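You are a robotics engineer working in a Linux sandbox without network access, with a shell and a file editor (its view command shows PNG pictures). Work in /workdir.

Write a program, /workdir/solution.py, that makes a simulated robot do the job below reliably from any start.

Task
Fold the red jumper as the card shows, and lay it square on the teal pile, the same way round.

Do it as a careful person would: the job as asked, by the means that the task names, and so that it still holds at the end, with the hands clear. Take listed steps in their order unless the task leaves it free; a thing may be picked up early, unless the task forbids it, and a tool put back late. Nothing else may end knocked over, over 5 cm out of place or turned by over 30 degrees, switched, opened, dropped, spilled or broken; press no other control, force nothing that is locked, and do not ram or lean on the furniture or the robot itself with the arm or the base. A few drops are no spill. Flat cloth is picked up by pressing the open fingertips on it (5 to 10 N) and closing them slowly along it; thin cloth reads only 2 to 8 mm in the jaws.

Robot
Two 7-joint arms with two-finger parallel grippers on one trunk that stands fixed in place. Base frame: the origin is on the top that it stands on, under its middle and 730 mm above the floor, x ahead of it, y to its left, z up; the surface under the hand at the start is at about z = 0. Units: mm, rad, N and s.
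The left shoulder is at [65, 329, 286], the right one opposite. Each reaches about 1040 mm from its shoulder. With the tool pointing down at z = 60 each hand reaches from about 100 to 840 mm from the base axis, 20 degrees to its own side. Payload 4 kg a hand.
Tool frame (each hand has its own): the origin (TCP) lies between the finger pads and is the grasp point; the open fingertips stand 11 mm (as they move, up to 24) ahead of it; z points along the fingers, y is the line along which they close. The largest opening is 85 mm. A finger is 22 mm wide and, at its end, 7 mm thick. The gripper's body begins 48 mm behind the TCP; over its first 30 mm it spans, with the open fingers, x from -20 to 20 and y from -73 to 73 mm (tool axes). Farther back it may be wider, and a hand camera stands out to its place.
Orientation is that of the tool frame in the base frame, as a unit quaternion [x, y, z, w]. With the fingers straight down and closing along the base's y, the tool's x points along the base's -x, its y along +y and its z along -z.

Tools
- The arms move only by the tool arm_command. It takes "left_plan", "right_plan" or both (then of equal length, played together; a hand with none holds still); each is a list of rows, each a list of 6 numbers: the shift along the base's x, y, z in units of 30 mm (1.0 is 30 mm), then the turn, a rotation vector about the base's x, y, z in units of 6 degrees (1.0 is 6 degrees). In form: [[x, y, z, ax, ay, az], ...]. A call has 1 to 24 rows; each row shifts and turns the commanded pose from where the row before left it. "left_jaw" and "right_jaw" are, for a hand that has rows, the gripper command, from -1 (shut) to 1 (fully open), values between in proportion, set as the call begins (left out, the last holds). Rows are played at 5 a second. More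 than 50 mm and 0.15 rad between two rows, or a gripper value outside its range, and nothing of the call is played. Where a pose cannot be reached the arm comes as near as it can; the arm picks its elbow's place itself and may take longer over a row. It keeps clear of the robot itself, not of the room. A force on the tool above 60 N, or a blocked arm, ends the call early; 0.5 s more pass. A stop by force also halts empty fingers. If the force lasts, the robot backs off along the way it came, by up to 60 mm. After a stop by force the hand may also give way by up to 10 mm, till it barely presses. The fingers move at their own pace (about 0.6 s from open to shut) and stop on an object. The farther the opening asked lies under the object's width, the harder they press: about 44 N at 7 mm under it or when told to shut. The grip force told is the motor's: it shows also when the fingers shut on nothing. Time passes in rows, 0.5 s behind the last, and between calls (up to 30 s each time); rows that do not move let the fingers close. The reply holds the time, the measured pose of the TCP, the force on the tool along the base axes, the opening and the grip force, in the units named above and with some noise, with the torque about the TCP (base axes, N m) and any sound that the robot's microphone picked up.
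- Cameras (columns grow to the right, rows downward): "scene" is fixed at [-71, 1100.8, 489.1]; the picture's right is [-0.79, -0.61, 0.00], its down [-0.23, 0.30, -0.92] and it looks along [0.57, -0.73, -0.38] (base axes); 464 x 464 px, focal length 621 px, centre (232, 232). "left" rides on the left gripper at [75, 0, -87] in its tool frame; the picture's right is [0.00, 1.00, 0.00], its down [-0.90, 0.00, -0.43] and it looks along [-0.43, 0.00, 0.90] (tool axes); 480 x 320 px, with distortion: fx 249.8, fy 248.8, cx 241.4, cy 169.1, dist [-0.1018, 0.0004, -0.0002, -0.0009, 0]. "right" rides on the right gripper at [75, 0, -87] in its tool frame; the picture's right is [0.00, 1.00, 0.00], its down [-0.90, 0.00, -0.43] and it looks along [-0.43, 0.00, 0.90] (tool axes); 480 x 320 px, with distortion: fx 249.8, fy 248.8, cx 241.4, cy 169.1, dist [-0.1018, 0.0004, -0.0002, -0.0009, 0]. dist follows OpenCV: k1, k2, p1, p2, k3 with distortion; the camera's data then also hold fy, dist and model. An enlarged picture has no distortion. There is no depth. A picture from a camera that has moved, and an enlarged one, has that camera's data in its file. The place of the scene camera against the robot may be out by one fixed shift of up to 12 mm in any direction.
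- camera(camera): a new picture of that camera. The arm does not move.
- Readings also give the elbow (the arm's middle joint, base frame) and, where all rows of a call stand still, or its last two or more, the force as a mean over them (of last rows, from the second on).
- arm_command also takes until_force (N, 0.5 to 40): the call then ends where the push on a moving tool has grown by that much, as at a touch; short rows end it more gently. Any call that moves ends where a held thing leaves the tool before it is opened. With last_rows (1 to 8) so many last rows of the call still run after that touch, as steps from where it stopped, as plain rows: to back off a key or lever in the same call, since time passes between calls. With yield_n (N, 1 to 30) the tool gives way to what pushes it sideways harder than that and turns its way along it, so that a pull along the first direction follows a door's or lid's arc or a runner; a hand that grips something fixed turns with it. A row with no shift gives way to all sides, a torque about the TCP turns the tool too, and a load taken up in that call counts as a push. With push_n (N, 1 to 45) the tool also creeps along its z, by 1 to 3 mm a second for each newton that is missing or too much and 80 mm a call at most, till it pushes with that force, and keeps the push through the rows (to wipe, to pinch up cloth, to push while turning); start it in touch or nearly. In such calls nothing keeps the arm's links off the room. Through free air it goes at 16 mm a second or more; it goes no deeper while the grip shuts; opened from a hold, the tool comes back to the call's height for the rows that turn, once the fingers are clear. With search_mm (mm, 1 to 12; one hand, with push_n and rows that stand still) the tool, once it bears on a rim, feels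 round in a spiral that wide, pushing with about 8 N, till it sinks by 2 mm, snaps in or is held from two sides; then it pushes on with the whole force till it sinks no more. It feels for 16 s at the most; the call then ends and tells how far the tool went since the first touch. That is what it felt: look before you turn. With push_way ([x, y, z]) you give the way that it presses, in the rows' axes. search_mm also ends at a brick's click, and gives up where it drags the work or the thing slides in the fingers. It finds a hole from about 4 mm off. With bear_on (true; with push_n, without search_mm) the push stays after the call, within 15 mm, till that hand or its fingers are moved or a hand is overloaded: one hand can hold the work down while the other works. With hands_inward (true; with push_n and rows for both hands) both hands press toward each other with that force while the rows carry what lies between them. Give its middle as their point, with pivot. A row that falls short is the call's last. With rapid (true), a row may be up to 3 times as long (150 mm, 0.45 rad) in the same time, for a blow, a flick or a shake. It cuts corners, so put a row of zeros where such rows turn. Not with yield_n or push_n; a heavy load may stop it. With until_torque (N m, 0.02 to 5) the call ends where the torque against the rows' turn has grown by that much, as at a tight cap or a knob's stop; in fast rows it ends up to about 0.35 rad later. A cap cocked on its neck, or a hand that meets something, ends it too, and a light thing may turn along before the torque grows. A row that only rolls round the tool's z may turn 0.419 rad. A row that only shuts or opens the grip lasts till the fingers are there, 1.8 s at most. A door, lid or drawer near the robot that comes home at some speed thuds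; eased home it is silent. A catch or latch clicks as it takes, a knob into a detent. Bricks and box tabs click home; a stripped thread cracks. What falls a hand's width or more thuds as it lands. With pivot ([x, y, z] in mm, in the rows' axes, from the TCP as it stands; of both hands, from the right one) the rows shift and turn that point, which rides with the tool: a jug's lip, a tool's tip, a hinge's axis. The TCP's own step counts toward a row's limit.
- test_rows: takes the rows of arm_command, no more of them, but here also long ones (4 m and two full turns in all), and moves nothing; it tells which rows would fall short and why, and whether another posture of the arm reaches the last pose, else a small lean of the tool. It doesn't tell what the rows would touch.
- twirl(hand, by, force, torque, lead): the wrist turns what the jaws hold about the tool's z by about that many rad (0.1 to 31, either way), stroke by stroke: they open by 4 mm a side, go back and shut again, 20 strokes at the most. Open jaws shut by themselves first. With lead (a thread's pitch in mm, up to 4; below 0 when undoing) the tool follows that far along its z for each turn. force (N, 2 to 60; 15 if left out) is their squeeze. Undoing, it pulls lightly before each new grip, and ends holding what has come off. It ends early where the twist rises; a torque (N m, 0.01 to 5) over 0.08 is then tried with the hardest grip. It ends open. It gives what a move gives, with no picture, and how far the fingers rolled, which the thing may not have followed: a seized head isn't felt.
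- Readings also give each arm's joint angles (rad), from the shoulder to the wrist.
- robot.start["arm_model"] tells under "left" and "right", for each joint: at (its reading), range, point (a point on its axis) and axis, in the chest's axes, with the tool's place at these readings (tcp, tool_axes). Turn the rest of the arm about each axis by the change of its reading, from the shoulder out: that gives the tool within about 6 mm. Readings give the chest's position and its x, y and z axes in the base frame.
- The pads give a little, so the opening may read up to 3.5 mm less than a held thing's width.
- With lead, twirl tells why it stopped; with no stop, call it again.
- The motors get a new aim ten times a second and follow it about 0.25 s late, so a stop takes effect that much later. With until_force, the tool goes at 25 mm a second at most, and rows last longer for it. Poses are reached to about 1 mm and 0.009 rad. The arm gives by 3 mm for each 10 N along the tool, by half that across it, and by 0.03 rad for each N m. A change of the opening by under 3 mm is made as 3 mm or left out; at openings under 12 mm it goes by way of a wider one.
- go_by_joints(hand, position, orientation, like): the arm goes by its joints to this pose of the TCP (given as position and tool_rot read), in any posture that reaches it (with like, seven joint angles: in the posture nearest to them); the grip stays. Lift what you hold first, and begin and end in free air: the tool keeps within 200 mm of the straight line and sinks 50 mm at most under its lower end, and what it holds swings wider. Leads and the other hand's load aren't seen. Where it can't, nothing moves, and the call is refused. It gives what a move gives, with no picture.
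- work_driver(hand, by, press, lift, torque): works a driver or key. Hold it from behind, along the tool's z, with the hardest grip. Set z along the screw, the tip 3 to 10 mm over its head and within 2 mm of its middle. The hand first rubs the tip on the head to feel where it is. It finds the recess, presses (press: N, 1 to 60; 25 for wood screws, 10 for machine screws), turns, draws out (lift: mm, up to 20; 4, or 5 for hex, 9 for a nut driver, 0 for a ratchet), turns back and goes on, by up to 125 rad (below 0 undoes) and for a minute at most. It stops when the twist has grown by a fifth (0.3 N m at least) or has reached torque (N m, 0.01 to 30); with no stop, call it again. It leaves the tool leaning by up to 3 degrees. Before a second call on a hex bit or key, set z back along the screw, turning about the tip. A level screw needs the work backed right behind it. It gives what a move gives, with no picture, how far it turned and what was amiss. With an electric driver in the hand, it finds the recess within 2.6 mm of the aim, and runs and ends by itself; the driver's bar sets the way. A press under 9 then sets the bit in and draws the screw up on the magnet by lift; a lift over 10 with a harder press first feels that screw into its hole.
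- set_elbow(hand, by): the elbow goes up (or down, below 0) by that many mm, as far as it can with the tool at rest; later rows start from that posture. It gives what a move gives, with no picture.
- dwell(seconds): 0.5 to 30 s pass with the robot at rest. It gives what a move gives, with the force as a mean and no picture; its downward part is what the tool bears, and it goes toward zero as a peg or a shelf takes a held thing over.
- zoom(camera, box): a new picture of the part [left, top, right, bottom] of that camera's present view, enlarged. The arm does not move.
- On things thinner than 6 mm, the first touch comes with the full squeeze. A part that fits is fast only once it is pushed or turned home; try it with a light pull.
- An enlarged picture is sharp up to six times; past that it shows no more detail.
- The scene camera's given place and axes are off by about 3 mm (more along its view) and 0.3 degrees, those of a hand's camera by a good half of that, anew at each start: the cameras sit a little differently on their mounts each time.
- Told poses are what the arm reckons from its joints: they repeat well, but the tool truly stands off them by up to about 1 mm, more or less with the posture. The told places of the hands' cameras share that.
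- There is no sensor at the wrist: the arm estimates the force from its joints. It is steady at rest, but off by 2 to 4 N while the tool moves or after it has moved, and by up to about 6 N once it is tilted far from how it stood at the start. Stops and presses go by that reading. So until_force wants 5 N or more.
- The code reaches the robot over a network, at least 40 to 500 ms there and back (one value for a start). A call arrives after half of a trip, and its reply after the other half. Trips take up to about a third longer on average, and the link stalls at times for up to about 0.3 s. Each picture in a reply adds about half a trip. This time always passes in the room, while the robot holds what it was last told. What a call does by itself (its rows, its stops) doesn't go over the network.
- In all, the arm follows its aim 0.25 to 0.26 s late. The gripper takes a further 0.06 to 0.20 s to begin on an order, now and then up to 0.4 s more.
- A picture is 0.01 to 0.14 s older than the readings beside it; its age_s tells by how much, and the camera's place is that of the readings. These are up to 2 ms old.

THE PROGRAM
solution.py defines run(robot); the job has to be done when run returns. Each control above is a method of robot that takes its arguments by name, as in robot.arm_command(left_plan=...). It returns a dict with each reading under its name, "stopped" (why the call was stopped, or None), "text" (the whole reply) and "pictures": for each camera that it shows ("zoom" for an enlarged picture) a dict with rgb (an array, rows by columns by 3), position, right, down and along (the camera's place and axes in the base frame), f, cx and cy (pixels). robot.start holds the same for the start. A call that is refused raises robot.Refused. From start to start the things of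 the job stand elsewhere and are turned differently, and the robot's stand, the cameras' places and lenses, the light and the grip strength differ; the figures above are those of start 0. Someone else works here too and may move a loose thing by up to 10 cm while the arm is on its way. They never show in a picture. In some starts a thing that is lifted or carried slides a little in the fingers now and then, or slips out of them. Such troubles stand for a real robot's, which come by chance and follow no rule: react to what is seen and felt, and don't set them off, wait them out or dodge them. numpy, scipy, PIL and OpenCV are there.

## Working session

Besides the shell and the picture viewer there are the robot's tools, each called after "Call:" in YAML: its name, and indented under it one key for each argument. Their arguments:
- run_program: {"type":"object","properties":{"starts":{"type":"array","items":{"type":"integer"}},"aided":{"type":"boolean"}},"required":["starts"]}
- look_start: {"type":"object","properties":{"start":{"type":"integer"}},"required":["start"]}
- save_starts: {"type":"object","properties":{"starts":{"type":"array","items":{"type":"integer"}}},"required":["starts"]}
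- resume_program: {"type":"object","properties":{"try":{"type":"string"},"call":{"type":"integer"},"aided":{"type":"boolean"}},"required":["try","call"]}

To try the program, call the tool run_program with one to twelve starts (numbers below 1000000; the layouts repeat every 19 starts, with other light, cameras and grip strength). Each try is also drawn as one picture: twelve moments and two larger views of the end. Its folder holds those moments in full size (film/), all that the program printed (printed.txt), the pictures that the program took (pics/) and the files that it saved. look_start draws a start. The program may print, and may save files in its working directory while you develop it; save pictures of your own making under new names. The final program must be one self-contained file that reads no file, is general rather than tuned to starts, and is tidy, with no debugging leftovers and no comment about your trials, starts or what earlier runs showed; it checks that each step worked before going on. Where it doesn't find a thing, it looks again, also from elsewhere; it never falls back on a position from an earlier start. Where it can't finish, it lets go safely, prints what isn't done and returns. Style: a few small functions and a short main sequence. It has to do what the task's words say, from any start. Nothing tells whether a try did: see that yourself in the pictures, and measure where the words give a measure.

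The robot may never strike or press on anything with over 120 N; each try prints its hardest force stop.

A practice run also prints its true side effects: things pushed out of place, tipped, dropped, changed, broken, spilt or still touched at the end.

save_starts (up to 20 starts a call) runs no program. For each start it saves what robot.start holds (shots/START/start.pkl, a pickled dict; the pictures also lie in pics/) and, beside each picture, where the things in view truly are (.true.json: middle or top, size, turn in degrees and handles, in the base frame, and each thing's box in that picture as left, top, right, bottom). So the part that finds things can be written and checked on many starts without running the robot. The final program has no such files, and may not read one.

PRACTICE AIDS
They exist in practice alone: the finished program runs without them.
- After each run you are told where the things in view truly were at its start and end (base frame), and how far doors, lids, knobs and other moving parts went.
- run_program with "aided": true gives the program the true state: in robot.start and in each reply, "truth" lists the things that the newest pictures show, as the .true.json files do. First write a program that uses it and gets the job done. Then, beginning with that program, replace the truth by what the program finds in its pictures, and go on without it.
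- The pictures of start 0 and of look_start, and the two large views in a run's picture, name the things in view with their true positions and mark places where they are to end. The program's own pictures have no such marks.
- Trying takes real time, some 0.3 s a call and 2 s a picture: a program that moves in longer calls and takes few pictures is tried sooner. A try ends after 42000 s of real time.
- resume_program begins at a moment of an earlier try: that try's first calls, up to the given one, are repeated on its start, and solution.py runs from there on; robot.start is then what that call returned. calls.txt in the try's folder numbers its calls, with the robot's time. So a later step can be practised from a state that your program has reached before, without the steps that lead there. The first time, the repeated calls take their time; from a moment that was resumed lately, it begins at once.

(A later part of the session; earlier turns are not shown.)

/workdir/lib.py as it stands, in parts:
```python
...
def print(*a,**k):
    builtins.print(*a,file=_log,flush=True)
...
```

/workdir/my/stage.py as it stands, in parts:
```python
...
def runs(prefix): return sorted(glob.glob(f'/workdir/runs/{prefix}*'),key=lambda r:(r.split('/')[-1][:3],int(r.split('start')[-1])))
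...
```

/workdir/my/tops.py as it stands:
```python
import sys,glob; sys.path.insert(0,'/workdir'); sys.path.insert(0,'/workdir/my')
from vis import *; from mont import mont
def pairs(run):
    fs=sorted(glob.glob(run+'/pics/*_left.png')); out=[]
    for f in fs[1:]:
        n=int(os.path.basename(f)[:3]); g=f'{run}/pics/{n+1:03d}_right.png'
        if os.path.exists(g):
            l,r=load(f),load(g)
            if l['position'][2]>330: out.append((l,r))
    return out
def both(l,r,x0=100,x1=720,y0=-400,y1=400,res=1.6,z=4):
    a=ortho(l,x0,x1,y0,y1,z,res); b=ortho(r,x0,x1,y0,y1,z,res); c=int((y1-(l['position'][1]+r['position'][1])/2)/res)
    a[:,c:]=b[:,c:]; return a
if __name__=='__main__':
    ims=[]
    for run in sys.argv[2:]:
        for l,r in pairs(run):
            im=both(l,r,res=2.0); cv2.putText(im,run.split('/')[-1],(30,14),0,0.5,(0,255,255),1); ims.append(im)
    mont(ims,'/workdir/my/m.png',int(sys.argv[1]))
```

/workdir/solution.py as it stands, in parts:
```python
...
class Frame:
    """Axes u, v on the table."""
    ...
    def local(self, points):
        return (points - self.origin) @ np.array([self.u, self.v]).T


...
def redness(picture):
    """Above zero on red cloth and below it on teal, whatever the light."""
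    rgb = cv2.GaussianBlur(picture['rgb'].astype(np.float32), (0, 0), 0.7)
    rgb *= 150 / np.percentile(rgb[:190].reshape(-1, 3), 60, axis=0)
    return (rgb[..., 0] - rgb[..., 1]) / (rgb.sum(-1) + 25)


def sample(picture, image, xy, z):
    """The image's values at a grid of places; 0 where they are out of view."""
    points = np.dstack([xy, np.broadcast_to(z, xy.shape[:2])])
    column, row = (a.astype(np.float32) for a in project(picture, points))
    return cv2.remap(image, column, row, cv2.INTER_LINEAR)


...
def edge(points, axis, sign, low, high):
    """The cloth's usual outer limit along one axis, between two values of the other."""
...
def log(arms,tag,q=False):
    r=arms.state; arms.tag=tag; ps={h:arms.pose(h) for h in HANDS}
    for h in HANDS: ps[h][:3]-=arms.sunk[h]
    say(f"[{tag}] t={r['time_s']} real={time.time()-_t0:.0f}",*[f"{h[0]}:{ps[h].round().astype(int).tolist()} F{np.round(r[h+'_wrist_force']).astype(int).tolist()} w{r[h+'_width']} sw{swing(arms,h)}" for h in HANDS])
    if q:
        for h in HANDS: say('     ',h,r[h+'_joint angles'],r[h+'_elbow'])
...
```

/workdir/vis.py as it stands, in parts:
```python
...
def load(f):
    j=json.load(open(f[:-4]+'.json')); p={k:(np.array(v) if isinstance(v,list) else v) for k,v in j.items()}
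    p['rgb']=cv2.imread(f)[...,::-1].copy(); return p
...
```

```bash
cd /workdir && ls runs | grep 024 | tr '\n' ' '; cat my/final.py my/ends.py my/scenes.py; for d in runs/024_*; do echo $d; grep -E "RESULT|corners \[" $d/log.txt; done
```

```text
024_start418 024_start419 024_start420 024_start423 024_start424 024_start427 024_start429 024_start430 024_start432 024_start434 024_start435 024_start436 """final.py cols prefix "starts" : end views in the pile's frame (top view + oblique)"""
import sys,glob,re; sys.path.insert(0,'/workdir'); sys.path.insert(0,'/workdir/my')
from tops import *
from stage import runs
def rect(p,o,a,half=135,res=0.8,z=76):
    u=np.array([np.cos(np.radians(a)),np.sin(np.radians(a))]); v=np.array([-u[1],u[0]])
    s=np.arange(half,-half,-res); xy=np.array(o)+s[:,None,None]*u+s[None,:,None]*v
    uv=project(p,np.dstack([xy,np.full(xy.shape[:2],float(z))])).astype(np.float32)
    im=cv2.remap(p['rgb'],uv[...,0],uv[...,1],cv2.INTER_CUBIC)[...,::-1].copy()
    im=(255*(im/255.)**0.65).astype(np.uint8)
    c=half/res; r=92/res; cv2.rectangle(im,(int(c-r),int(c-r)),(int(c+r),int(c+r)),(0,255,255),1); return im
if __name__=='__main__':
    ims=[]; only=sys.argv[3].split()
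    for run in runs(sys.argv[2]):
        s=run.split('start')[-1]
        if only and s not in only: continue
        m=re.findall(r'RESULT.* pile (\S+) (\S+) (\S+)',open(run+'/log.txt').read())
        if not m: continue
        x,y,a=map(float,m[-1]); fs=sorted(glob.glob(run+'/pics/*_left.png'))
        im=rect(load(fs[-2]),(x,y),a); cv2.putText(im,s,(4,14),0,0.5,(255,0,0),1); H=im.shape[0]
        ob=cv2.imread(fs[-1])[:300,70:410]; ob=(255*(ob/255.)**0.65).astype(np.uint8); ob=cv2.resize(ob,(H,H))
        ims.append(np.hstack([im,ob]))
    mont(ims,'/workdir/my/m.png',int(sys.argv[1]))
"""ends.py cols prefix "starts" idx... : left pictures (by index from the end) in the pile's frame"""
import sys,glob,re; sys.path.insert(0,'/workdir'); sys.path.insert(0,'/workdir/my')
from tops import *
from stage import runs
from final import rect
ims=[]; only=sys.argv[3].split()
for i in sys.argv[4:]:
    for run in runs(sys.argv[2]):
        s=run.split('start')[-1]
        if only and s not in only: continue
        m=re.findall(r'RESULT.* pile (\S+) (\S+) (\S+)',open(run+'/log.txt').read())
        if not m: continue
        x,y,a=map(float,m[-1]); fs=sorted(glob.glob(run+'/pics/*_left.png'))
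        im=rect(load(fs[int(i)]),(x,y),a,z=70,half=125,res=float(os.environ.get('RES',0.8))); cv2.putText(im,s+' '+i,(4,14),0,0.5,(255,0,0),1); ims.append(im)
mont(ims,'/workdir/my/m.png',int(sys.argv[1]))
"""scenes.py cols prefix "starts" idx... : scene pictures (index from the end) cropped round the pile"""
import sys,glob,re; sys.path.insert(0,'/workdir'); sys.path.insert(0,'/workdir/my')
from tops import *
from stage import runs
ims=[]; only=sys.argv[3].split()
for run in runs(sys.argv[2]):
    s=run.split('start')[-1]
    if only and s not in only: continue
    m=re.findall(r'RESULT.* pile (\S+) (\S+) (\S+)',open(run+'/log.txt').read())
    if not m: continue
    x,y,a=map(float,m[-1]); fs=sorted(glob.glob(run+'/pics/*_scene.png'))
    for i in sys.argv[4:]:
        p=load(fs[int(i)]); c=project(p,np.array([[x-20,y,130.]]))[0]; d=np.linalg.norm(np.array([x,y,100])-p['position']); h=170*p['f']/d
        M=np.array([[165/h,0,165-c[0]*165/h],[0,165/h,165-c[1]*165/h]])
        im=cv2.warpAffine(p['rgb'][...,::-1].copy(),M,(330,330),flags=cv2.INTER_CUBIC); im=(255*(im/255.)**0.65).astype(np.uint8)
        cv2.putText(im,s+' '+i,(4,14),0,0.5,(255,0,0),1); ims.append(im)
mont(ims,'/workdir/my/m.png',int(sys.argv[1]))
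runs/024_start418
RESULT u -91 82 v -76 82 box [-93.9 -86.6] [87.9 86.2] neck [61.  13.3] z55.0 top 99.0 cz 68.0 pile 286.0 615.0 16
    corners [[-97.0, 83.0], [-73.0, -96.0], [93.0, -75.0], [65.0, 83.0]]
RESULT u -92 81 v -75 82 box [-93.9 -87.2] [87.1 86.7] neck [61.2 14.2] z55.0 top 98.0 cz 67.0 pile 286.0 615.0 16
    corners [[-97.0, 83.0], [-73.0, -96.0], [94.0, -74.0], [66.0, 84.0]]
RESULT u -94 81 v -76 84 box [-95.2 -87.2] [87.1 86.7] neck [60.3 14.5] z55.0 top 92.0 cz 66.0 pile 286.0 615.0 16
    corners [[-98.0, 83.0], [-83.0, -89.0], [93.0, -75.0], [68.0, 83.0]]
runs/024_start419
RESULT u -74 85 v -81 78 box [-75.5 -85.1] [93.6 80.5] neck [85.9  2.3] z71.0 top 102.0 cz 69.0 pile 332.0 653.0 37
    corners [[-77.0, 71.0], [-62.0, -94.0], [96.0, -74.0], [74.0, 72.0]]
RESULT u -74 88 v -80 78 box [-74.7 -85.1] [94.  79.7] neck [91.3  9.5] z55.0 top 101.0 cz 68.0 pile 332.0 653.0 37
    corners [[-76.0, 71.0], [-62.0, -94.0], [97.0, -75.0], [76.0, 73.0]]
RESULT u -77 87 v -81 76 box [-78.1 -85.8] [94.  77.6] neck [91.1 10.9] z56.0 top 100.0 cz 67.0 pile 332.0 653.0 37
    corners [[-77.0, 70.0], [-64.0, -94.0], [97.0, -75.0], [76.0, 73.0]]
runs/024_start420
RESULT u -91 84 v -75 80 box [-93.4 -87.1] [84.5 81.4] neck [58.1  1.4] z62.0 top 103.0 cz 69.0 pile 275.0 421.0 -25
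    corners [[-85.0, -87.0], [87.0, -71.0], [83.0, 77.0], [-95.0, 76.0]]
RESULT u -90 85 v -75 80 box [-92.5 -87.1] [85.9 81.5] neck [56.7 -0.3] z60.0 top 100.0 cz 68.0 pile 275.0 421.0 -25
    corners [[-85.0, -88.0], [89.0, -71.0], [84.0, 78.0], [-93.0, 76.0]]
RESULT u -93 85 v -76 79 box [-94.7 -85.1] [85.6 81.3] neck [56.7 -0.3] z59.0 top 93.0 cz 66.0 pile 275.0 421.0 -25
    corners [[-86.0, -87.0], [88.0, -72.0], [84.0, 78.0], [-96.0, 75.0]]
runs/024_start423
RESULT u -87 75 v -77 81 box [-88.6 -80.3] [80.1 90.3] neck [66.7  8.7] z63.0 top 103.0 cz 70.0 pile 286.0 345.0 19
    corners [[-81.0, 89.0], [-87.0, -83.0], [85.0, -66.0], [62.0, 74.0]]
RESULT u -75 84 v -76 83 box [-77.1 -84.8] [91.6 90.3] neck [87.3 10.2] z53.0 top 96.0 cz 67.0 pile 286.0 345.0 19
    corners [[-75.0, 87.0], [-69.0, -86.0], [91.0, -75.0], [96.0, 56.0]]
RESULT u -79 84 v -75 83 box [-80.3 -82.3] [91.  88.4] neck [86.4 10.6] z53.0 top 91.0 cz 66.0 pile 286.0 345.0 19
    corners [[-78.0, 87.0], [-76.0, -85.0], [91.0, -75.0], [94.0, 53.0]]
runs/024_start424
RESULT u -84 82 v -81 90 box [-89.  -91.3] [83.1 93.1] neck [64.7  0.5] z57.0 top 98.0 cz 68.0 pile 328.0 274.0 24
    corners [[-89.0, 88.0], [-76.0, -96.0], [78.0, -84.0], [74.0, 89.0]]
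RESULT u -84 83 v -81 90 box [-88.1 -91.3] [83.9 93.7] neck [65.6  0.1] z57.0 top 97.0 cz 68.0 pile 328.0 274.0 24
    corners [[-89.0, 88.0], [-76.0, -96.0], [78.0, -84.0], [74.0, 89.0]]
RESULT u -87 83 v -80 92 box [-90.  -88.9] [83.5 94.7] neck [66.  1.] z57.0 top 92.0 cz 66.0 pile 328.0 274.0 24
    corners [[-93.0, 87.0], [-82.0, -96.0], [77.0, -85.0], [74.0, 91.0]]
runs/024_start427
RESULT u -86 73 v -69 86 box [-99.5 -86.6] [90.3 94.6] neck [ 69.8 -11.8] z59.0 top 100.0 cz 69.0 pile 326.0 683.0 10
    corners [[-95.0, 73.0], [-57.0, -93.0], [98.0, -63.0], [66.0, 79.0]]
RESULT u -79 76 v -66 86 box [-88.7 -85.7] [90.6 95.9] neck [ 72.8 -12.3] z57.0 top 99.0 cz 69.0 pile 326.0 683.0 10
    corners [[-86.0, 76.0], [-57.0, -91.0], [99.0, -63.0], [69.0, 84.0]]
RESULT u -82 76 v -68 86 box [-91. -83.] [90.6 95.9] neck [ 73.8 -12.4] z57.0 top 95.0 cz 67.0 pile 326.0 683.0 10
    corners [[-89.0, 75.0], [-60.0, -91.0], [99.0, -63.0], [69.0, 84.0]]
runs/024_start429
RESULT u -91 73 v -71 85 box [-95.3 -76. ] [74.5 89.8] neck [66.5  2.7] z58.0 top 99.0 cz 69.0 pile 336.0 391.0 -2
    corners [[-99.0, 87.0], [-90.0, -74.0], [61.0, -72.0], [72.0, 75.0]]
RESULT u -91 75 v -71 85 box [-95.2 -75.9] [76.4 89.8] neck [68.5  0.8] z56.0 top 97.0 cz 68.0 pile 336.0 391.0 -2
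    corners [[-99.0, 87.0], [-89.0, -74.0], [62.0, -72.0], [72.0, 76.0]]
RESULT u -93 75 v -69 84 box [-97.  -74.1] [77.3 89.8] neck [68.5  2.8] z57.0 top 92.0 cz 67.0 pile 336.0 391.0 -2
    corners [[-95.0, 92.0], [-83.0, -80.0], [63.0, -72.0], [72.0, 77.0]]
runs/024_start430
RESULT u -91 66 v -72 83 box [-92.4 -77.4] [72.5 89.8] neck [67.3  9.5] z57.0 top 101.0 cz 70.0 pile 270.0 396.0 -21
    corners [[-91.0, -77.0], [67.0, -69.0], [71.0, 69.0], [-88.0, 87.0]]
RESULT u -90 67 v -75 83 box [-91.  -78.6] [71.8 89.3] neck [70.9  8.7] z55.0 top 100.0 cz 69.0 pile 270.0 396.0 -21
    corners [[-89.0, -76.0], [68.0, -69.0], [74.0, 70.0], [-85.0, 88.0]]
RESULT u -92 67 v -75 85 box [-92.6 -79.8] [72.5 87. ] neck [71.1 10.9] z56.0 top 93.0 cz 67.0 pile 270.0 396.0 -21
    corners [[-83.0, -83.0], [68.0, -69.0], [74.0, 71.0], [-88.0, 87.0]]
runs/024_start432
RESULT u -91 73 v -75 70 box [-99.3 -95.2] [79.4 72.4] neck [57.7 -1.5] z75.0 top 100.0 cz 69.0 pile 281.0 646.0 -32
    corners [[-81.0, -101.0], [72.0, -69.0], [65.0, 72.0], [-104.0, 61.0]]
RESULT u -77 84 v -80 70 box [-88.1 -94.2] [102.2  73.2] neck [90.5  8.2] z53.0 top 103.0 cz 68.0 pile 281.0 646.0 -32
    corners [[-62.0, -100.0], [88.0, -81.0], [71.0, 75.0], [-91.0, 60.0]]
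RESULT u -80 84 v -80 68 box [-89.4 -92.9] [101.6  72.8] neck [90.5  8.2] z53.0 top 98.0 cz 67.0 pile 281.0 646.0 -32
    corners [[-64.0, -101.0], [88.0, -80.0], [71.0, 75.0], [-93.0, 60.0]]
runs/024_start434
RESULT u -81 77 v -93 95 box [ -81.8 -101. ] [ 80.3 100.2] neck [80.4 10.2] z61.0 top 100.0 cz 69.0 pile 323.0 448.0 2
    corners [[-83.0, 100.0], [-68.0, -96.0], [79.0, -90.0], [54.0, 91.0]]
RESULT u -79 85 v -93 95 box [ -79.3 -101. ] [90.5 99.4] neck [96.6 16.6] z52.0 top 101.0 cz 68.0 pile 323.0 448.0 2
    corners [[-78.0, 99.0], [-67.0, -96.0], [79.0, -91.0], [63.0, 85.0]]
RESULT u -81 85 v -91 95 box [ -81.9 -101. ] [90.5 98.7] neck [95.6 16.7] z52.0 top 93.0 cz 66.0 pile 323.0 448.0 2
    corners [[-81.0, 99.0], [-67.0, -95.0], [79.0, -91.0], [63.0, 85.0]]
runs/024_start435
RESULT u -81 75 v -87 68 box [ -97.6 -114.8] [84.8 74.8] neck [71.1  6.4] z58.0 top 108.0 cz 71.0 pile 328.0 680.0 -23
    corners [[-44.0, -118.0], [83.0, -59.0], [64.0, 70.0], [-102.0, 40.0]]
RESULT u -71 83 v -89 66 box [ -88.7 -115.6] [107.6  76.4] neck [87.3 16.7] z53.0 top 110.0 cz 68.0 pile 328.0 680.0 -23
    corners [[-89.0, 41.0], [-32.0, -119.0], [116.0, -42.0], [63.0, 76.0]]
RESULT u -75 83 v -87 68 box [ -91.3 -114.8] [107.6  77.2] neck [87.3 16.7] z53.0 top 102.0 cz 67.0 pile 328.0 680.0 -23
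    corners [[-93.0, 39.0], [-32.0, -119.0], [115.0, -42.0], [63.0, 76.0]]
runs/024_start436
RESULT u -97 60 v -83 92 box [ -98.7 -100.9] [66.5 99.4] neck [65.6  2.1] z55.0 top 95.0 cz 68.0 pile 282.0 402.0 -6
    corners [[-93.0, 94.0], [-89.0, -98.0], [60.0, -74.0], [38.0, 88.0]]
RESULT u -97 60 v -83 92 box [ -98.7 -100.9] [ 66.5 100.7] neck [65.6  2.1] z55.0 top 95.0 cz 68.0 pile 282.0 402.0 -6
    corners [[-93.0, 94.0], [-89.0, -98.0], [60.0, -74.0], [38.0, 88.0]]
RESULT u -99 60 v -82 92 box [-100.1  -99.3] [66.7 99.4] neck [65.6  2.1] z55.0 top 88.0 cz 65.0 pile 282.0 402.0 -6
    corners [[-96.0, 94.0], [-90.0, -99.0], [61.0, -76.0], [38.0, 88.0]]
```

```bash
cd /workdir; cat my/dry.py | head -80
```

```text
"""dry run of solution.py against a fake robot with made-up silhouettes: dry.py layout..."""
import sys,os,json,glob; sys.path.insert(0,'/workdir'); sys.path.insert(0,'/workdir/my')
import numpy as np, pickle, cv2
from scipy.spatial.transform import Rotation as Rot
import solution as S
from heaps import truth
LAY={0:(558,605,288,612,-74),1:(610,670,336,649,-54),2:(554,309,273,418,-115),3:(605,410,326,434,-102),4:(411,722,122,725,-71),5:(557,318,288,343,-71),6:(614,325,331,268,-66),7:(459,474,186,491,-83),8:(613,417,334,461,-109),9:(610,702,330,678,-81),10:(508,684,228,646,-123),11:(607,362,336,388,-93),12:(555,346,272,388,-111),13:(606,684,328,644,-90),14:(561,670,278,641,-123),15:(606,446,320,398,-109),16:(604,428,323,444,-90),17:(610,620,329,684,-115),18:(563,459,285,397,-97)}
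class Fake:
    class Refused(Exception): pass
    def __init__(s,k):
        s.start=pickle.load(open(f'/workdir/shots/{k}/start.pkl','rb')); s.st=dict(s.start); s.n=0; s.sw={h:0 for h in S.HANDS}; s.said=-9; s.L=LAY[k]
    def out(s): s.st['stopped']=None; return dict(s.st)
    def fix(s,h):
        p=np.array(s.st[h+'_position']); R=Rot.from_quat(s.st[h+'_tool_rot']); w=p-R.apply([0,0,310]); a=S.Arms(s); a.state=s.st
        j=S.joint_angles(h,a.pose(h),s.sw[h]); s.st[h+'_joint angles']=j.round(2).tolist(); s.st[h+'_elbow']=S.elbow_at(h,w,s.sw[h]).round().tolist(); d=np.linalg.norm(w-S.shoulder(h))
        o=S.OTHER[h]; ow=np.array(s.st[o+'_position'])-Rot.from_quat(s.st[o+'_tool_rot']).apply([0,0,310])
        def line(h,w): e=np.array(s.st[h+'_elbow']); return np.vstack([np.linspace(e,w,8),np.linspace(w,np.array(s.st[h+'_position'])*0.7+0.3*w,6)])
        gap=S.length(line(h,w)[:,None]-line(o,ow)[None]).min()
        cam=p+R.apply([75,0,-87]); cx,cy=s.L[:2]; near=[q.round() for q in (cam,*np.linspace(p,w,6)[1:]) if (q[2]<300 and abs(q[1]-cy)<255 and q[0]>cx-76+0.5*q[2]-50) or q[0]>cx+135-(30 if q is cam else 55)]
        if (d>733 or d<250 or abs(j[6])>2.85 or j[5]>2 or j[5]<0.1 or abs(j[4])>2.7 or gap<135 or near) and s.n>s.said+5: s.said=s.n; print('   KIN',h,p.round(),w.round(),round(d),np.array2string(j,precision=2),'gap',round(gap),near)
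    def go_by_joints(s,hand,position,orientation,like): s.st[hand+'_position']=position; s.st[hand+'_tool_rot']=orientation; s.fix(hand); return s.out()
    def set_elbow(s,hand,by): return s.out()
    def arm_command(s,**a):
        n=len(a.get('left_plan',a.get('right_plan'))); assert 1<=n<=24
        for h in S.HANDS:
            if h+'_jaw' in a: s.st[h+'_width']=max((a[h+'_jaw']+1)*42.5,7)
        for i in range(n):
            s.n+=1
            for h in S.HANDS:
                if h+'_plan' in a:
                    r=np.array(a[h+'_plan'][i]); assert np.linalg.norm(r[:3])*30<=50 and np.radians(np.linalg.norm(r[3:])*6)<=0.15,r
                    s.st[h+'_position']=(s.st[h+'_position']+r[:3]*30).tolist(); s.st[h+'_tool_rot']=(Rot.from_rotvec(r[3:]*6,degrees=True)*Rot.from_quat(s.st[h+'_tool_rot'])).as_quat().tolist(); s.fix(h)
        return s.out()
    def camera(s,camera): return s.start
def shape(polys,o):
    m=np.zeros(S.GRID.shape[:2],np.uint8)
    for p in polys: cv2.fillPoly(m,[((np.array(p)+o-S.GRID[0,0])/2)[:,::-1].round().astype(np.int32)],1)
    return S.GRID[m>0]
def patch(k):
    L=LAY[k]; t=truth(k); c=np.array(t['centre'][:2]); oc=np.array(t['own_corners'])[:,:2]; H=S.Frame(c,S.bearing(oc[0]-oc[1])-90)
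    S.find_card=lambda p,n=None:np.array([L[0]-88.,L[1]]); S.find_pile=lambda p:S.Frame(L[2:4],L[4]+90)
    S.find_tip=lambda pts,way:H.at(34,71) if way>0 else H.at(32,-100)
    def half(k,st):
        b={0:[(0,0),(0,40),(42,148),(150,148),(355,129),(355,0)],1:[(0,0),(0,40),(20,87),(355,87),(355,0)]}[min(st,1)]
        s={0:[[(42,148),(150,148),(180,330),(140,340)]],1:[[(60,80),(170,80),(150,280),(110,280)]],2:[]}[st]
        return [[(u,k*v) for u,v in p] for p in [b]+s]
    seq=[[[(-55,129),(-55,-129),(150,-148),(150,148)],[(100,-330),(140,-330),(140,330),(100,330)]]]+[half(1,a)+half(-1,b) for a,b in ((0,0),(1,0),(2,0),(2,1),(2,2))]+[[[(0,40),(10,88),(185,88),(185,-88),(10,-88),(0,-40)]]]
    def look(arms,y,level=8):
        real_look(arms,y,level); return shape(seq.pop(0),[min(arms.wall-450,230)+int(os.environ.get('DX',0)),y])
    S.look=look; S.report=lambda *a:None
    lp=S.largest_patch
real_look=S.look; lp=S.largest_patch
if __name__=='__main__':
    if os.environ.get('Q'): S.log=lambda *a:None
    for k in map(int,sys.argv[1:]):
        print('=====',k); patch(k); f=Fake(k); S.run(f); print('rows',f.n)
```

```bash
cd /workdir && python3 my/final.py 3 024 ""
```

```text
(no output)
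```

View /workdir/my/m.png

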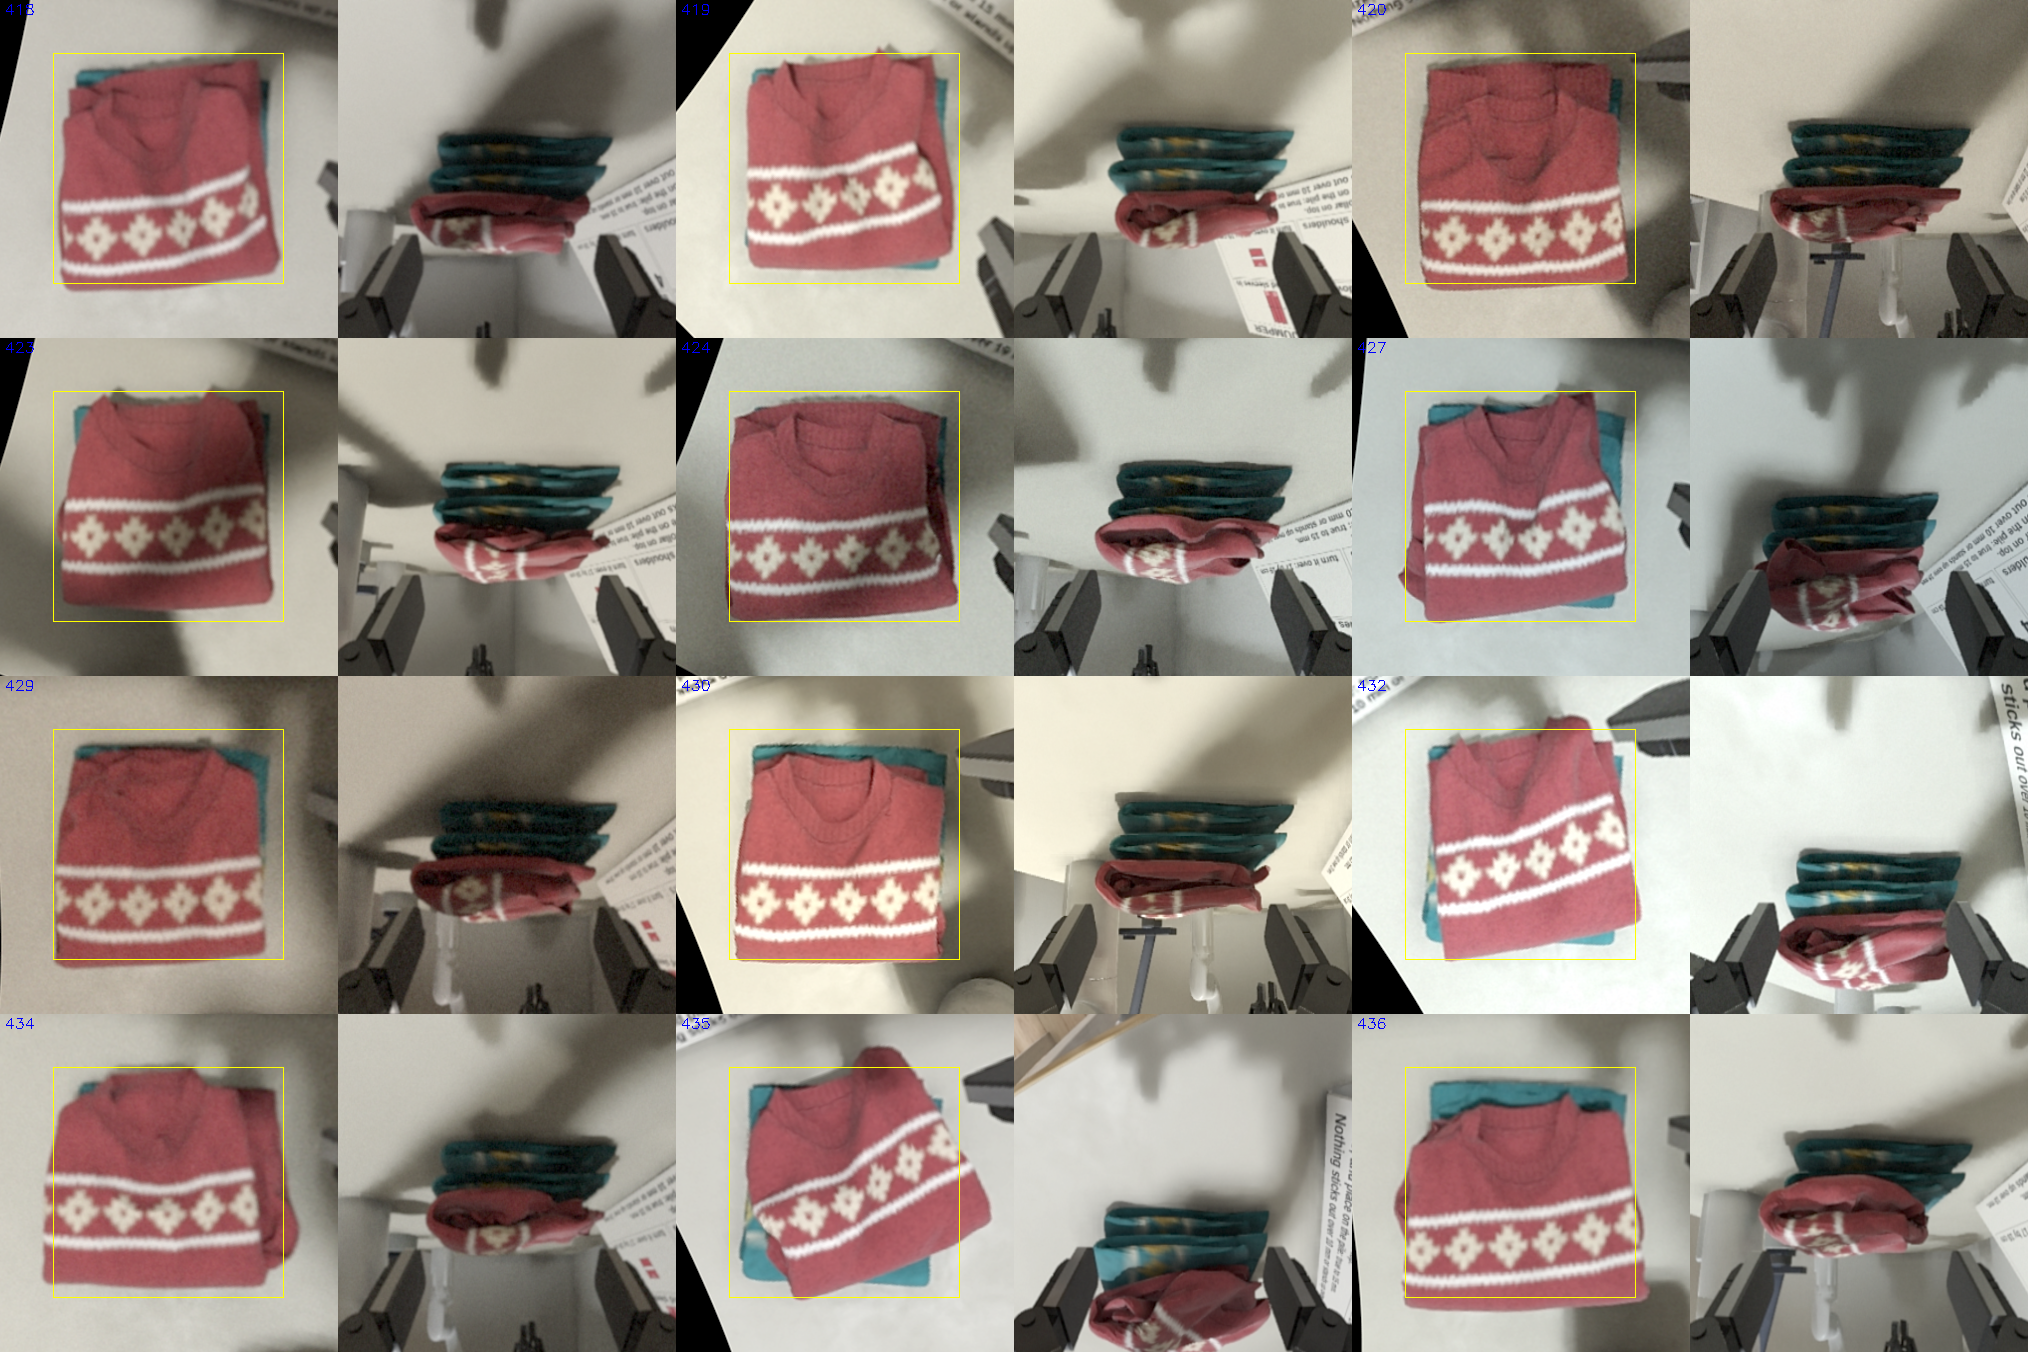

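```bash
cd /workdir && for s in 418 423 430 435; do grep -E "^\[(over|placed|stroked|pat)\]" runs/024_start$s/log.txt | cut -c1-170; done
cat > my/band.py <<'E'
import sys,glob,re; sys.path.insert(0,'/workdir'); sys.path.insert(0,'/workdir/my')
import numpy as np, cv2
from tops import load
from stage import runs
import solution as S
for run in runs(sys.argv[1]):
    txt=open(run+'/log.txt').read(); m=re.findall(r'RESULT.* neck \[ *(\S+) +(\S+) *\] z(\S+).* pile (\S+) (\S+) (\S+)',txt)
    if not m: continue
    fs=sorted(glob.glob(run+'/pics/*_left.png')); out=[]
    for r,f in zip(m,fs[-4:-1]):
        nu,nv,nz,x,y,a=map(float,r); pile=S.Frame((x,y),a); p=load(f)
        red=S.sample(p,S.redness(p),S.GRID,78); loc=pile.local(S.GRID)
        inside=(abs(loc)<[70,60]).all(-1)
        band=loc[inside&(red<0.6*np.median(red[inside]))&(loc[...,0]<45)]
        l,rr=S.edge(band,0,1,16,56),S.edge(band,0,1,-56,-16)
        out.append(f'{l:4.0f} {rr:4.0f} n{nu:3.0f} d{nu-(l+rr)/2:3.0f}')
    print(run[-3:],' | '.join(out))
E
python3 my/band.py 024
```

```text
[over] t=261.0 real=3286 l:[177, 651, 222, 106, 3, -11] F[0, 1, -1] w5.2 sw-6 r:[213, 528, 227, 105, -4, 35] F[0, 0, 0] w6.4 sw32
[placed] t=264.7 real=3440 l:[302, 686, 71, 105, -40, -24] F[0, 0, 2] w4.8 sw-16 r:[334, 563, 72, 85, -11, 49] F[0, -2, 2] w6.0 sw44
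[stroked] t=280.2 real=3725 l:[327, 626, 50, 105, -6, -2] F[0, 2, 0] w85.2 sw-4 r:[335, 185, 219, 45, 0, 0] F[1, -1, 0] w28.0 sw10
[pat] t=287.6 real=3797 l:[220, 646, 61, 16, -10, -3] F[1, -1, 10] w48.8 sw-4 r:[335, 185, 219, 45, 0, 0] F[1, -1, 0] w28.0 sw10
[pat] t=291.2 real=3880 l:[246, 555, 59, 16, -10, -3] F[0, 1, 7] w48.4 sw-2 r:[335, 185, 219, 45, 0, 0] F[1, -1, 0] w28.0 sw10
[over] t=289.8 real=3687 l:[174, 377, 220, 108, 3, -11] F[2, -1, -1] w7.9 sw34 r:[217, 254, 220, 108, -3, 10] F[0, 0, -1] w4.3 sw38
[placed] t=294.3 real=3888 l:[296, 416, 70, 109, -38, -26] F[-1, 0, 0] w7.9 sw-22 r:[338, 296, 70, 103, -31, 12] F[3, 1, 1] w4.3 sw56
[stroked] t=314.3 real=4201 l:[308, 412, 49, 109, -6, -2] F[-1, -1, 0] w85.2 sw-6 r:[336, -84, 220, 45, 0, 0] F[0, -1, 0] w28.3 sw14
[stroked] t=322.8 real=4336 l:[326, 360, 50, 108, -5, -2] F[0, -3, -1] w85.2 sw-6 r:[336, -84, 220, 45, 0, 0] F[0, -1, 0] w28.3 sw14
[stroked] t=331.3 real=4452 l:[344, 306, 50, 108, -6, -2] F[-1, -2, 0] w85.2 sw-6 r:[336, -84, 220, 45, 0, 0] F[0, -1, 0] w28.3 sw14
[pat] t=339.4 real=4491 l:[218, 373, 60, 19, -12, -4] F[-1, -3, 11] w48.7 sw28 r:[336, -84, 220, 45, 0, 0] F[1, -1, 0] w28.3 sw14
[pat] t=344.5 real=4540 l:[248, 285, 62, 19, -10, -3] F[-1, 0, 15] w48.0 sw24 r:[336, -84, 220, 45, 0, 0] F[0, -1, 0] w28.3 sw14
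[over] t=273.6 real=3357 l:[204, 489, 218, 69, -4, -11] F[-1, 0, -1] w7.3 sw0 r:[157, 370, 221, 70, -17, 9] F[1, 1, 3] w6.3 sw34
[placed] t=278.0 real=3553 l:[323, 443, 69, 68, -38, 6] F[-2, -1, 2] w7.3 sw-16 r:[277, 324, 68, 69, -38, 26] F[2, 0, 4] w6.3 sw48
[stroked] t=295.5 real=3895 l:[310, 380, 50, 69, -5, 2] F[-1, -1, 0] w85.0 sw-2 r:[325, -33, 220, 45, 0, 0] F[0, -1, 2] w28.3 sw12
[pat] t=304.9 real=3979 l:[236, 460, 62, -22, -9, 3] F[-2, 0, 15] w49.3 sw-12 r:[325, -34, 220, 45, 0, 0] F[0, -1, 2] w28.3 sw12
[pat] t=309.7 real=4083 l:[203, 374, 61, -21, -17, 3] F[-2, 7, 18] w50.0 sw-10 r:[325, -34, 220, 45, 0, 0] F[0, -1, 2] w28.3 sw12
[over] t=305.2 real=3950 l:[267, 775, 229, 67, -5, -11] F[-2, -2, 1] w3.5 sw10 r:[216, 659, 239, 69, -3, 62] F[0, 0, 0] w4.3 sw34
[placed] t=310.6 real=4130 l:[390, 724, 68, 66, -37, 7] F[0, 0, -1] w3.5 sw4 r:[340, 605, 73, 49, -7, 60] F[-2, 0, 0] w4.3 sw50
[stroked] t=331.0 real=4371 l:[389, 714, 49, 67, -5, 2] F[0, 0, 0] w84.8 sw8 r:[377, 251, 219, 45, 0, 0] F[0, 2, 0] w28.4 sw18
[stroked] t=341.0 real=4481 l:[367, 664, 50, 67, -6, 2] F[1, -1, 0] w85.3 sw8 r:[377, 251, 219, 45, 0, 0] F[0, 2, 1] w28.4 sw18
[stroked] t=350.9 real=4593 l:[346, 613, 50, 67, -5, 2] F[-1, 0, 1] w85.3 sw6 r:[377, 251, 219, 45, 0, 0] F[1, 2, 1] w28.4 sw18
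[pat] t=360.7 real=4646 l:[297, 745, 64, -23, -10, 4] F[-2, -3, 14] w49.7 sw14 r:[377, 251, 219, 45, 0, 0] F[1, 2, 1] w28.4 sw18
[pat] t=365.4 real=4693 l:[260, 660, 61, -23, -9, 4] F[-2, -1, 8] w48.9 sw12 r:[377, 251, 219, 45, 0, 0] F[0, 2, 1] w28.4 sw18
418  -20   -6 n 61 d 74 |  -22   -5 n 61 d 75 |  -22   -7 n 60 d 75
419    7   19 n 86 d 73 |    6   19 n 91 d 78 |    3   17 n 91 d 81
420  -26  -20 n 58 d 81 |  -23  -19 n 57 d 77 |  -24  -20 n 57 d 79
423  -10  -10 n 67 d 77 |   11   22 n 87 d 71 |    7   16 n 86 d 75
424   -9   -2 n 65 d 70 |   -8   -2 n 66 d 70 |   -9   -3 n 66 d 72
427  -14    9 n 70 d 72 |    9   15 n 73 d 61 |    6   14 n 74 d 64
429  -17  -12 n 66 d 81 |  -15  -10 n 68 d 81 |  -17  -11 n 68 d 82
430  -17  -16 n 67 d 84 |  -15  -11 n 71 d 84 |  -16  -12 n 71 d 85
432  -18   -5 n 58 d 69 |    7   34 n 90 d 70 |    7   32 n 90 d 71
434    1    6 n 80 d 77 |    5    8 n 97 d 90 |    5    9 n 96 d 89
435  -14   20 n 71 d 68 |    1   42 n 87 d 66 |    1   41 n 87 d 66
436  -20  -13 n 66 d 82 |  -21  -13 n 66 d 83 |  -21  -13 n 66 d 83
```

```bash
cd /workdir && python3 - <<'E'
import json,glob
for k in (0,2,11,16):
    f=sorted(glob.glob(f'shots/{k}/pics/*scene.true.json')+glob.glob(f'shots/{k}/*scene.true.json'))[0]
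    d=json.load(open(f)); d=d if isinstance(d,list) else d.get('things',d)
    for t in d:
        if 'teal' in t['name'] or 'pile' in t['name']: print(k,{a:b for a,b in t.items() if a not in('box',)})
E
cat src/x_air.py; ls runs | grep -E "^02[13]" | tr '\n' ' '
```

```text
2 {'name': 'folded teal jumper', 'centre': [273.0, 418.0, 38.0], 'size': [184.0, 183.0, 26.0], 'yaw': -115.0, 'tilt': 0, 'foot_top_z': [26.0, 51.0]}
11 {'name': 'folded teal jumper', 'centre': [336.0, 388.0, 38.0], 'size': [184.0, 183.0, 26.0], 'yaw': -93.0, 'tilt': 0, 'foot_top_z': [26.0, 51.0]}
16 {'name': 'folded teal jumper', 'centre': [323.0, 444.0, 38.0], 'size': [184.0, 183.0, 26.0], 'yaw': -90.0, 'tilt': 0, 'foot_top_z': [26.0, 51.0]}
16 {'name': 'folded teal jumper', 'centre': [329.0, 452.0, 13.0], 'size': [184.0, 183.0, 26.0], 'yaw': -92.0, 'tilt': 0, 'foot_top_z': [-1.0, 27.0]}
def _shape(polys,o):
    m=np.zeros(GRID.shape[:2],np.uint8)
    for p in polys: cv2.fillPoly(m,[((np.array(p)+o-GRID[0,0])/2)[:,::-1].round().astype(np.int32)],1)
    return GRID[m>0]
def _half(k,st):
    b={0:[(0,0),(0,40),(42,148),(150,148),(355,129),(355,0)],1:[(0,0),(0,40),(20,87),(355,87),(355,0)]}[min(st,1)]
    s={0:[[(42,148),(150,148),(180,330),(140,340)]],1:[[(60,80),(170,80),(150,280),(110,280)]],2:[]}[st]
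    return [[(u,k*v) for u,v in p] for p in [b]+s]
_seq=[[[(-55,129),(-55,-129),(150,-148),(150,148)],[(100,-330),(140,-330),(140,330),(100,330)]]]+[_half(1,a)+_half(-1,b) for a,b in ((0,0),(1,0),(2,0),(2,1),(2,2))]+[[[(0,40),(10,88),(185,88),(185,-88),(10,-88),(0,-40)]]]
_look=look
def look(arms,y,level=8):
    arms.picture=lambda c:arms.robot.start['pictures'][c]
    _look(arms,y,level); del arms.picture
    return _shape(_seq.pop(0) if len(_seq)>1 else _seq[0],[min(400,arms.wall-280)-(185 if START<38 else 130),y])
_pinch=pinch
def pinch(arms,grips,width,inward=(0,0),press=0.5):
    arms.width=lambda h:3; _pinch(arms,grips,width,inward,press); del arms.width; log(arms,'pinched',True)
def check_held(*a): pass
_let_go=let_go
def let_go(arms,*a): log(arms,'laid',True); _let_go(arms,*a); log(arms,'gone',True)
_cuffs=locate_cuffs
def locate_cuffs(arms):
    g=_cuffs(arms); c=(g['left']+g['right'])[:2]/2-[40,0]; y=clear_line(arms,arms.pile).origin[1]
    arms.move({'left':pose((arms.wall-360,c[1]+250),200,45),'right':pose(c,150,0)},jaw=85)
    arms.move({'right':pose(c,8,0)}); arms.hold(['right'],0); log(arms,'heap held')
    x=min(c[0],arms.wall-260)
    arms.move({'right':[pose((x,c[1]-100),130,0),pose((x,max(y-520,arms.card[1]-1050)),130,0)]}); arms.hold(['right'],85)
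    arms.move({'right':pose((arms.wall-350,y-450),260,0)}); arms.robot.dwell(seconds=2); arms.picture('scene')
    arms.move({h:pose(g[h][:2],180,outward(h,g[h][:2])) for h in HANDS})
    return g
_pile=locate_pile
def locate_pile(arms): arms.pile=_pile(arms); return arms.pile
def snap(*a): pass
def report(arms,*a): log(arms,'end')
def show_truth(a): pass
021_start19 021_start21 021_start24 021_start25 021_start26 021_start28 021_start29 021_start31 021_start40 021_start44 021_start47 021_start55 023_start19 023_start20 023_start21 023_start24 023_start25 023_start28 023_start30 023_start31 023_start33 023_start35 023_start36 023_start37 
```

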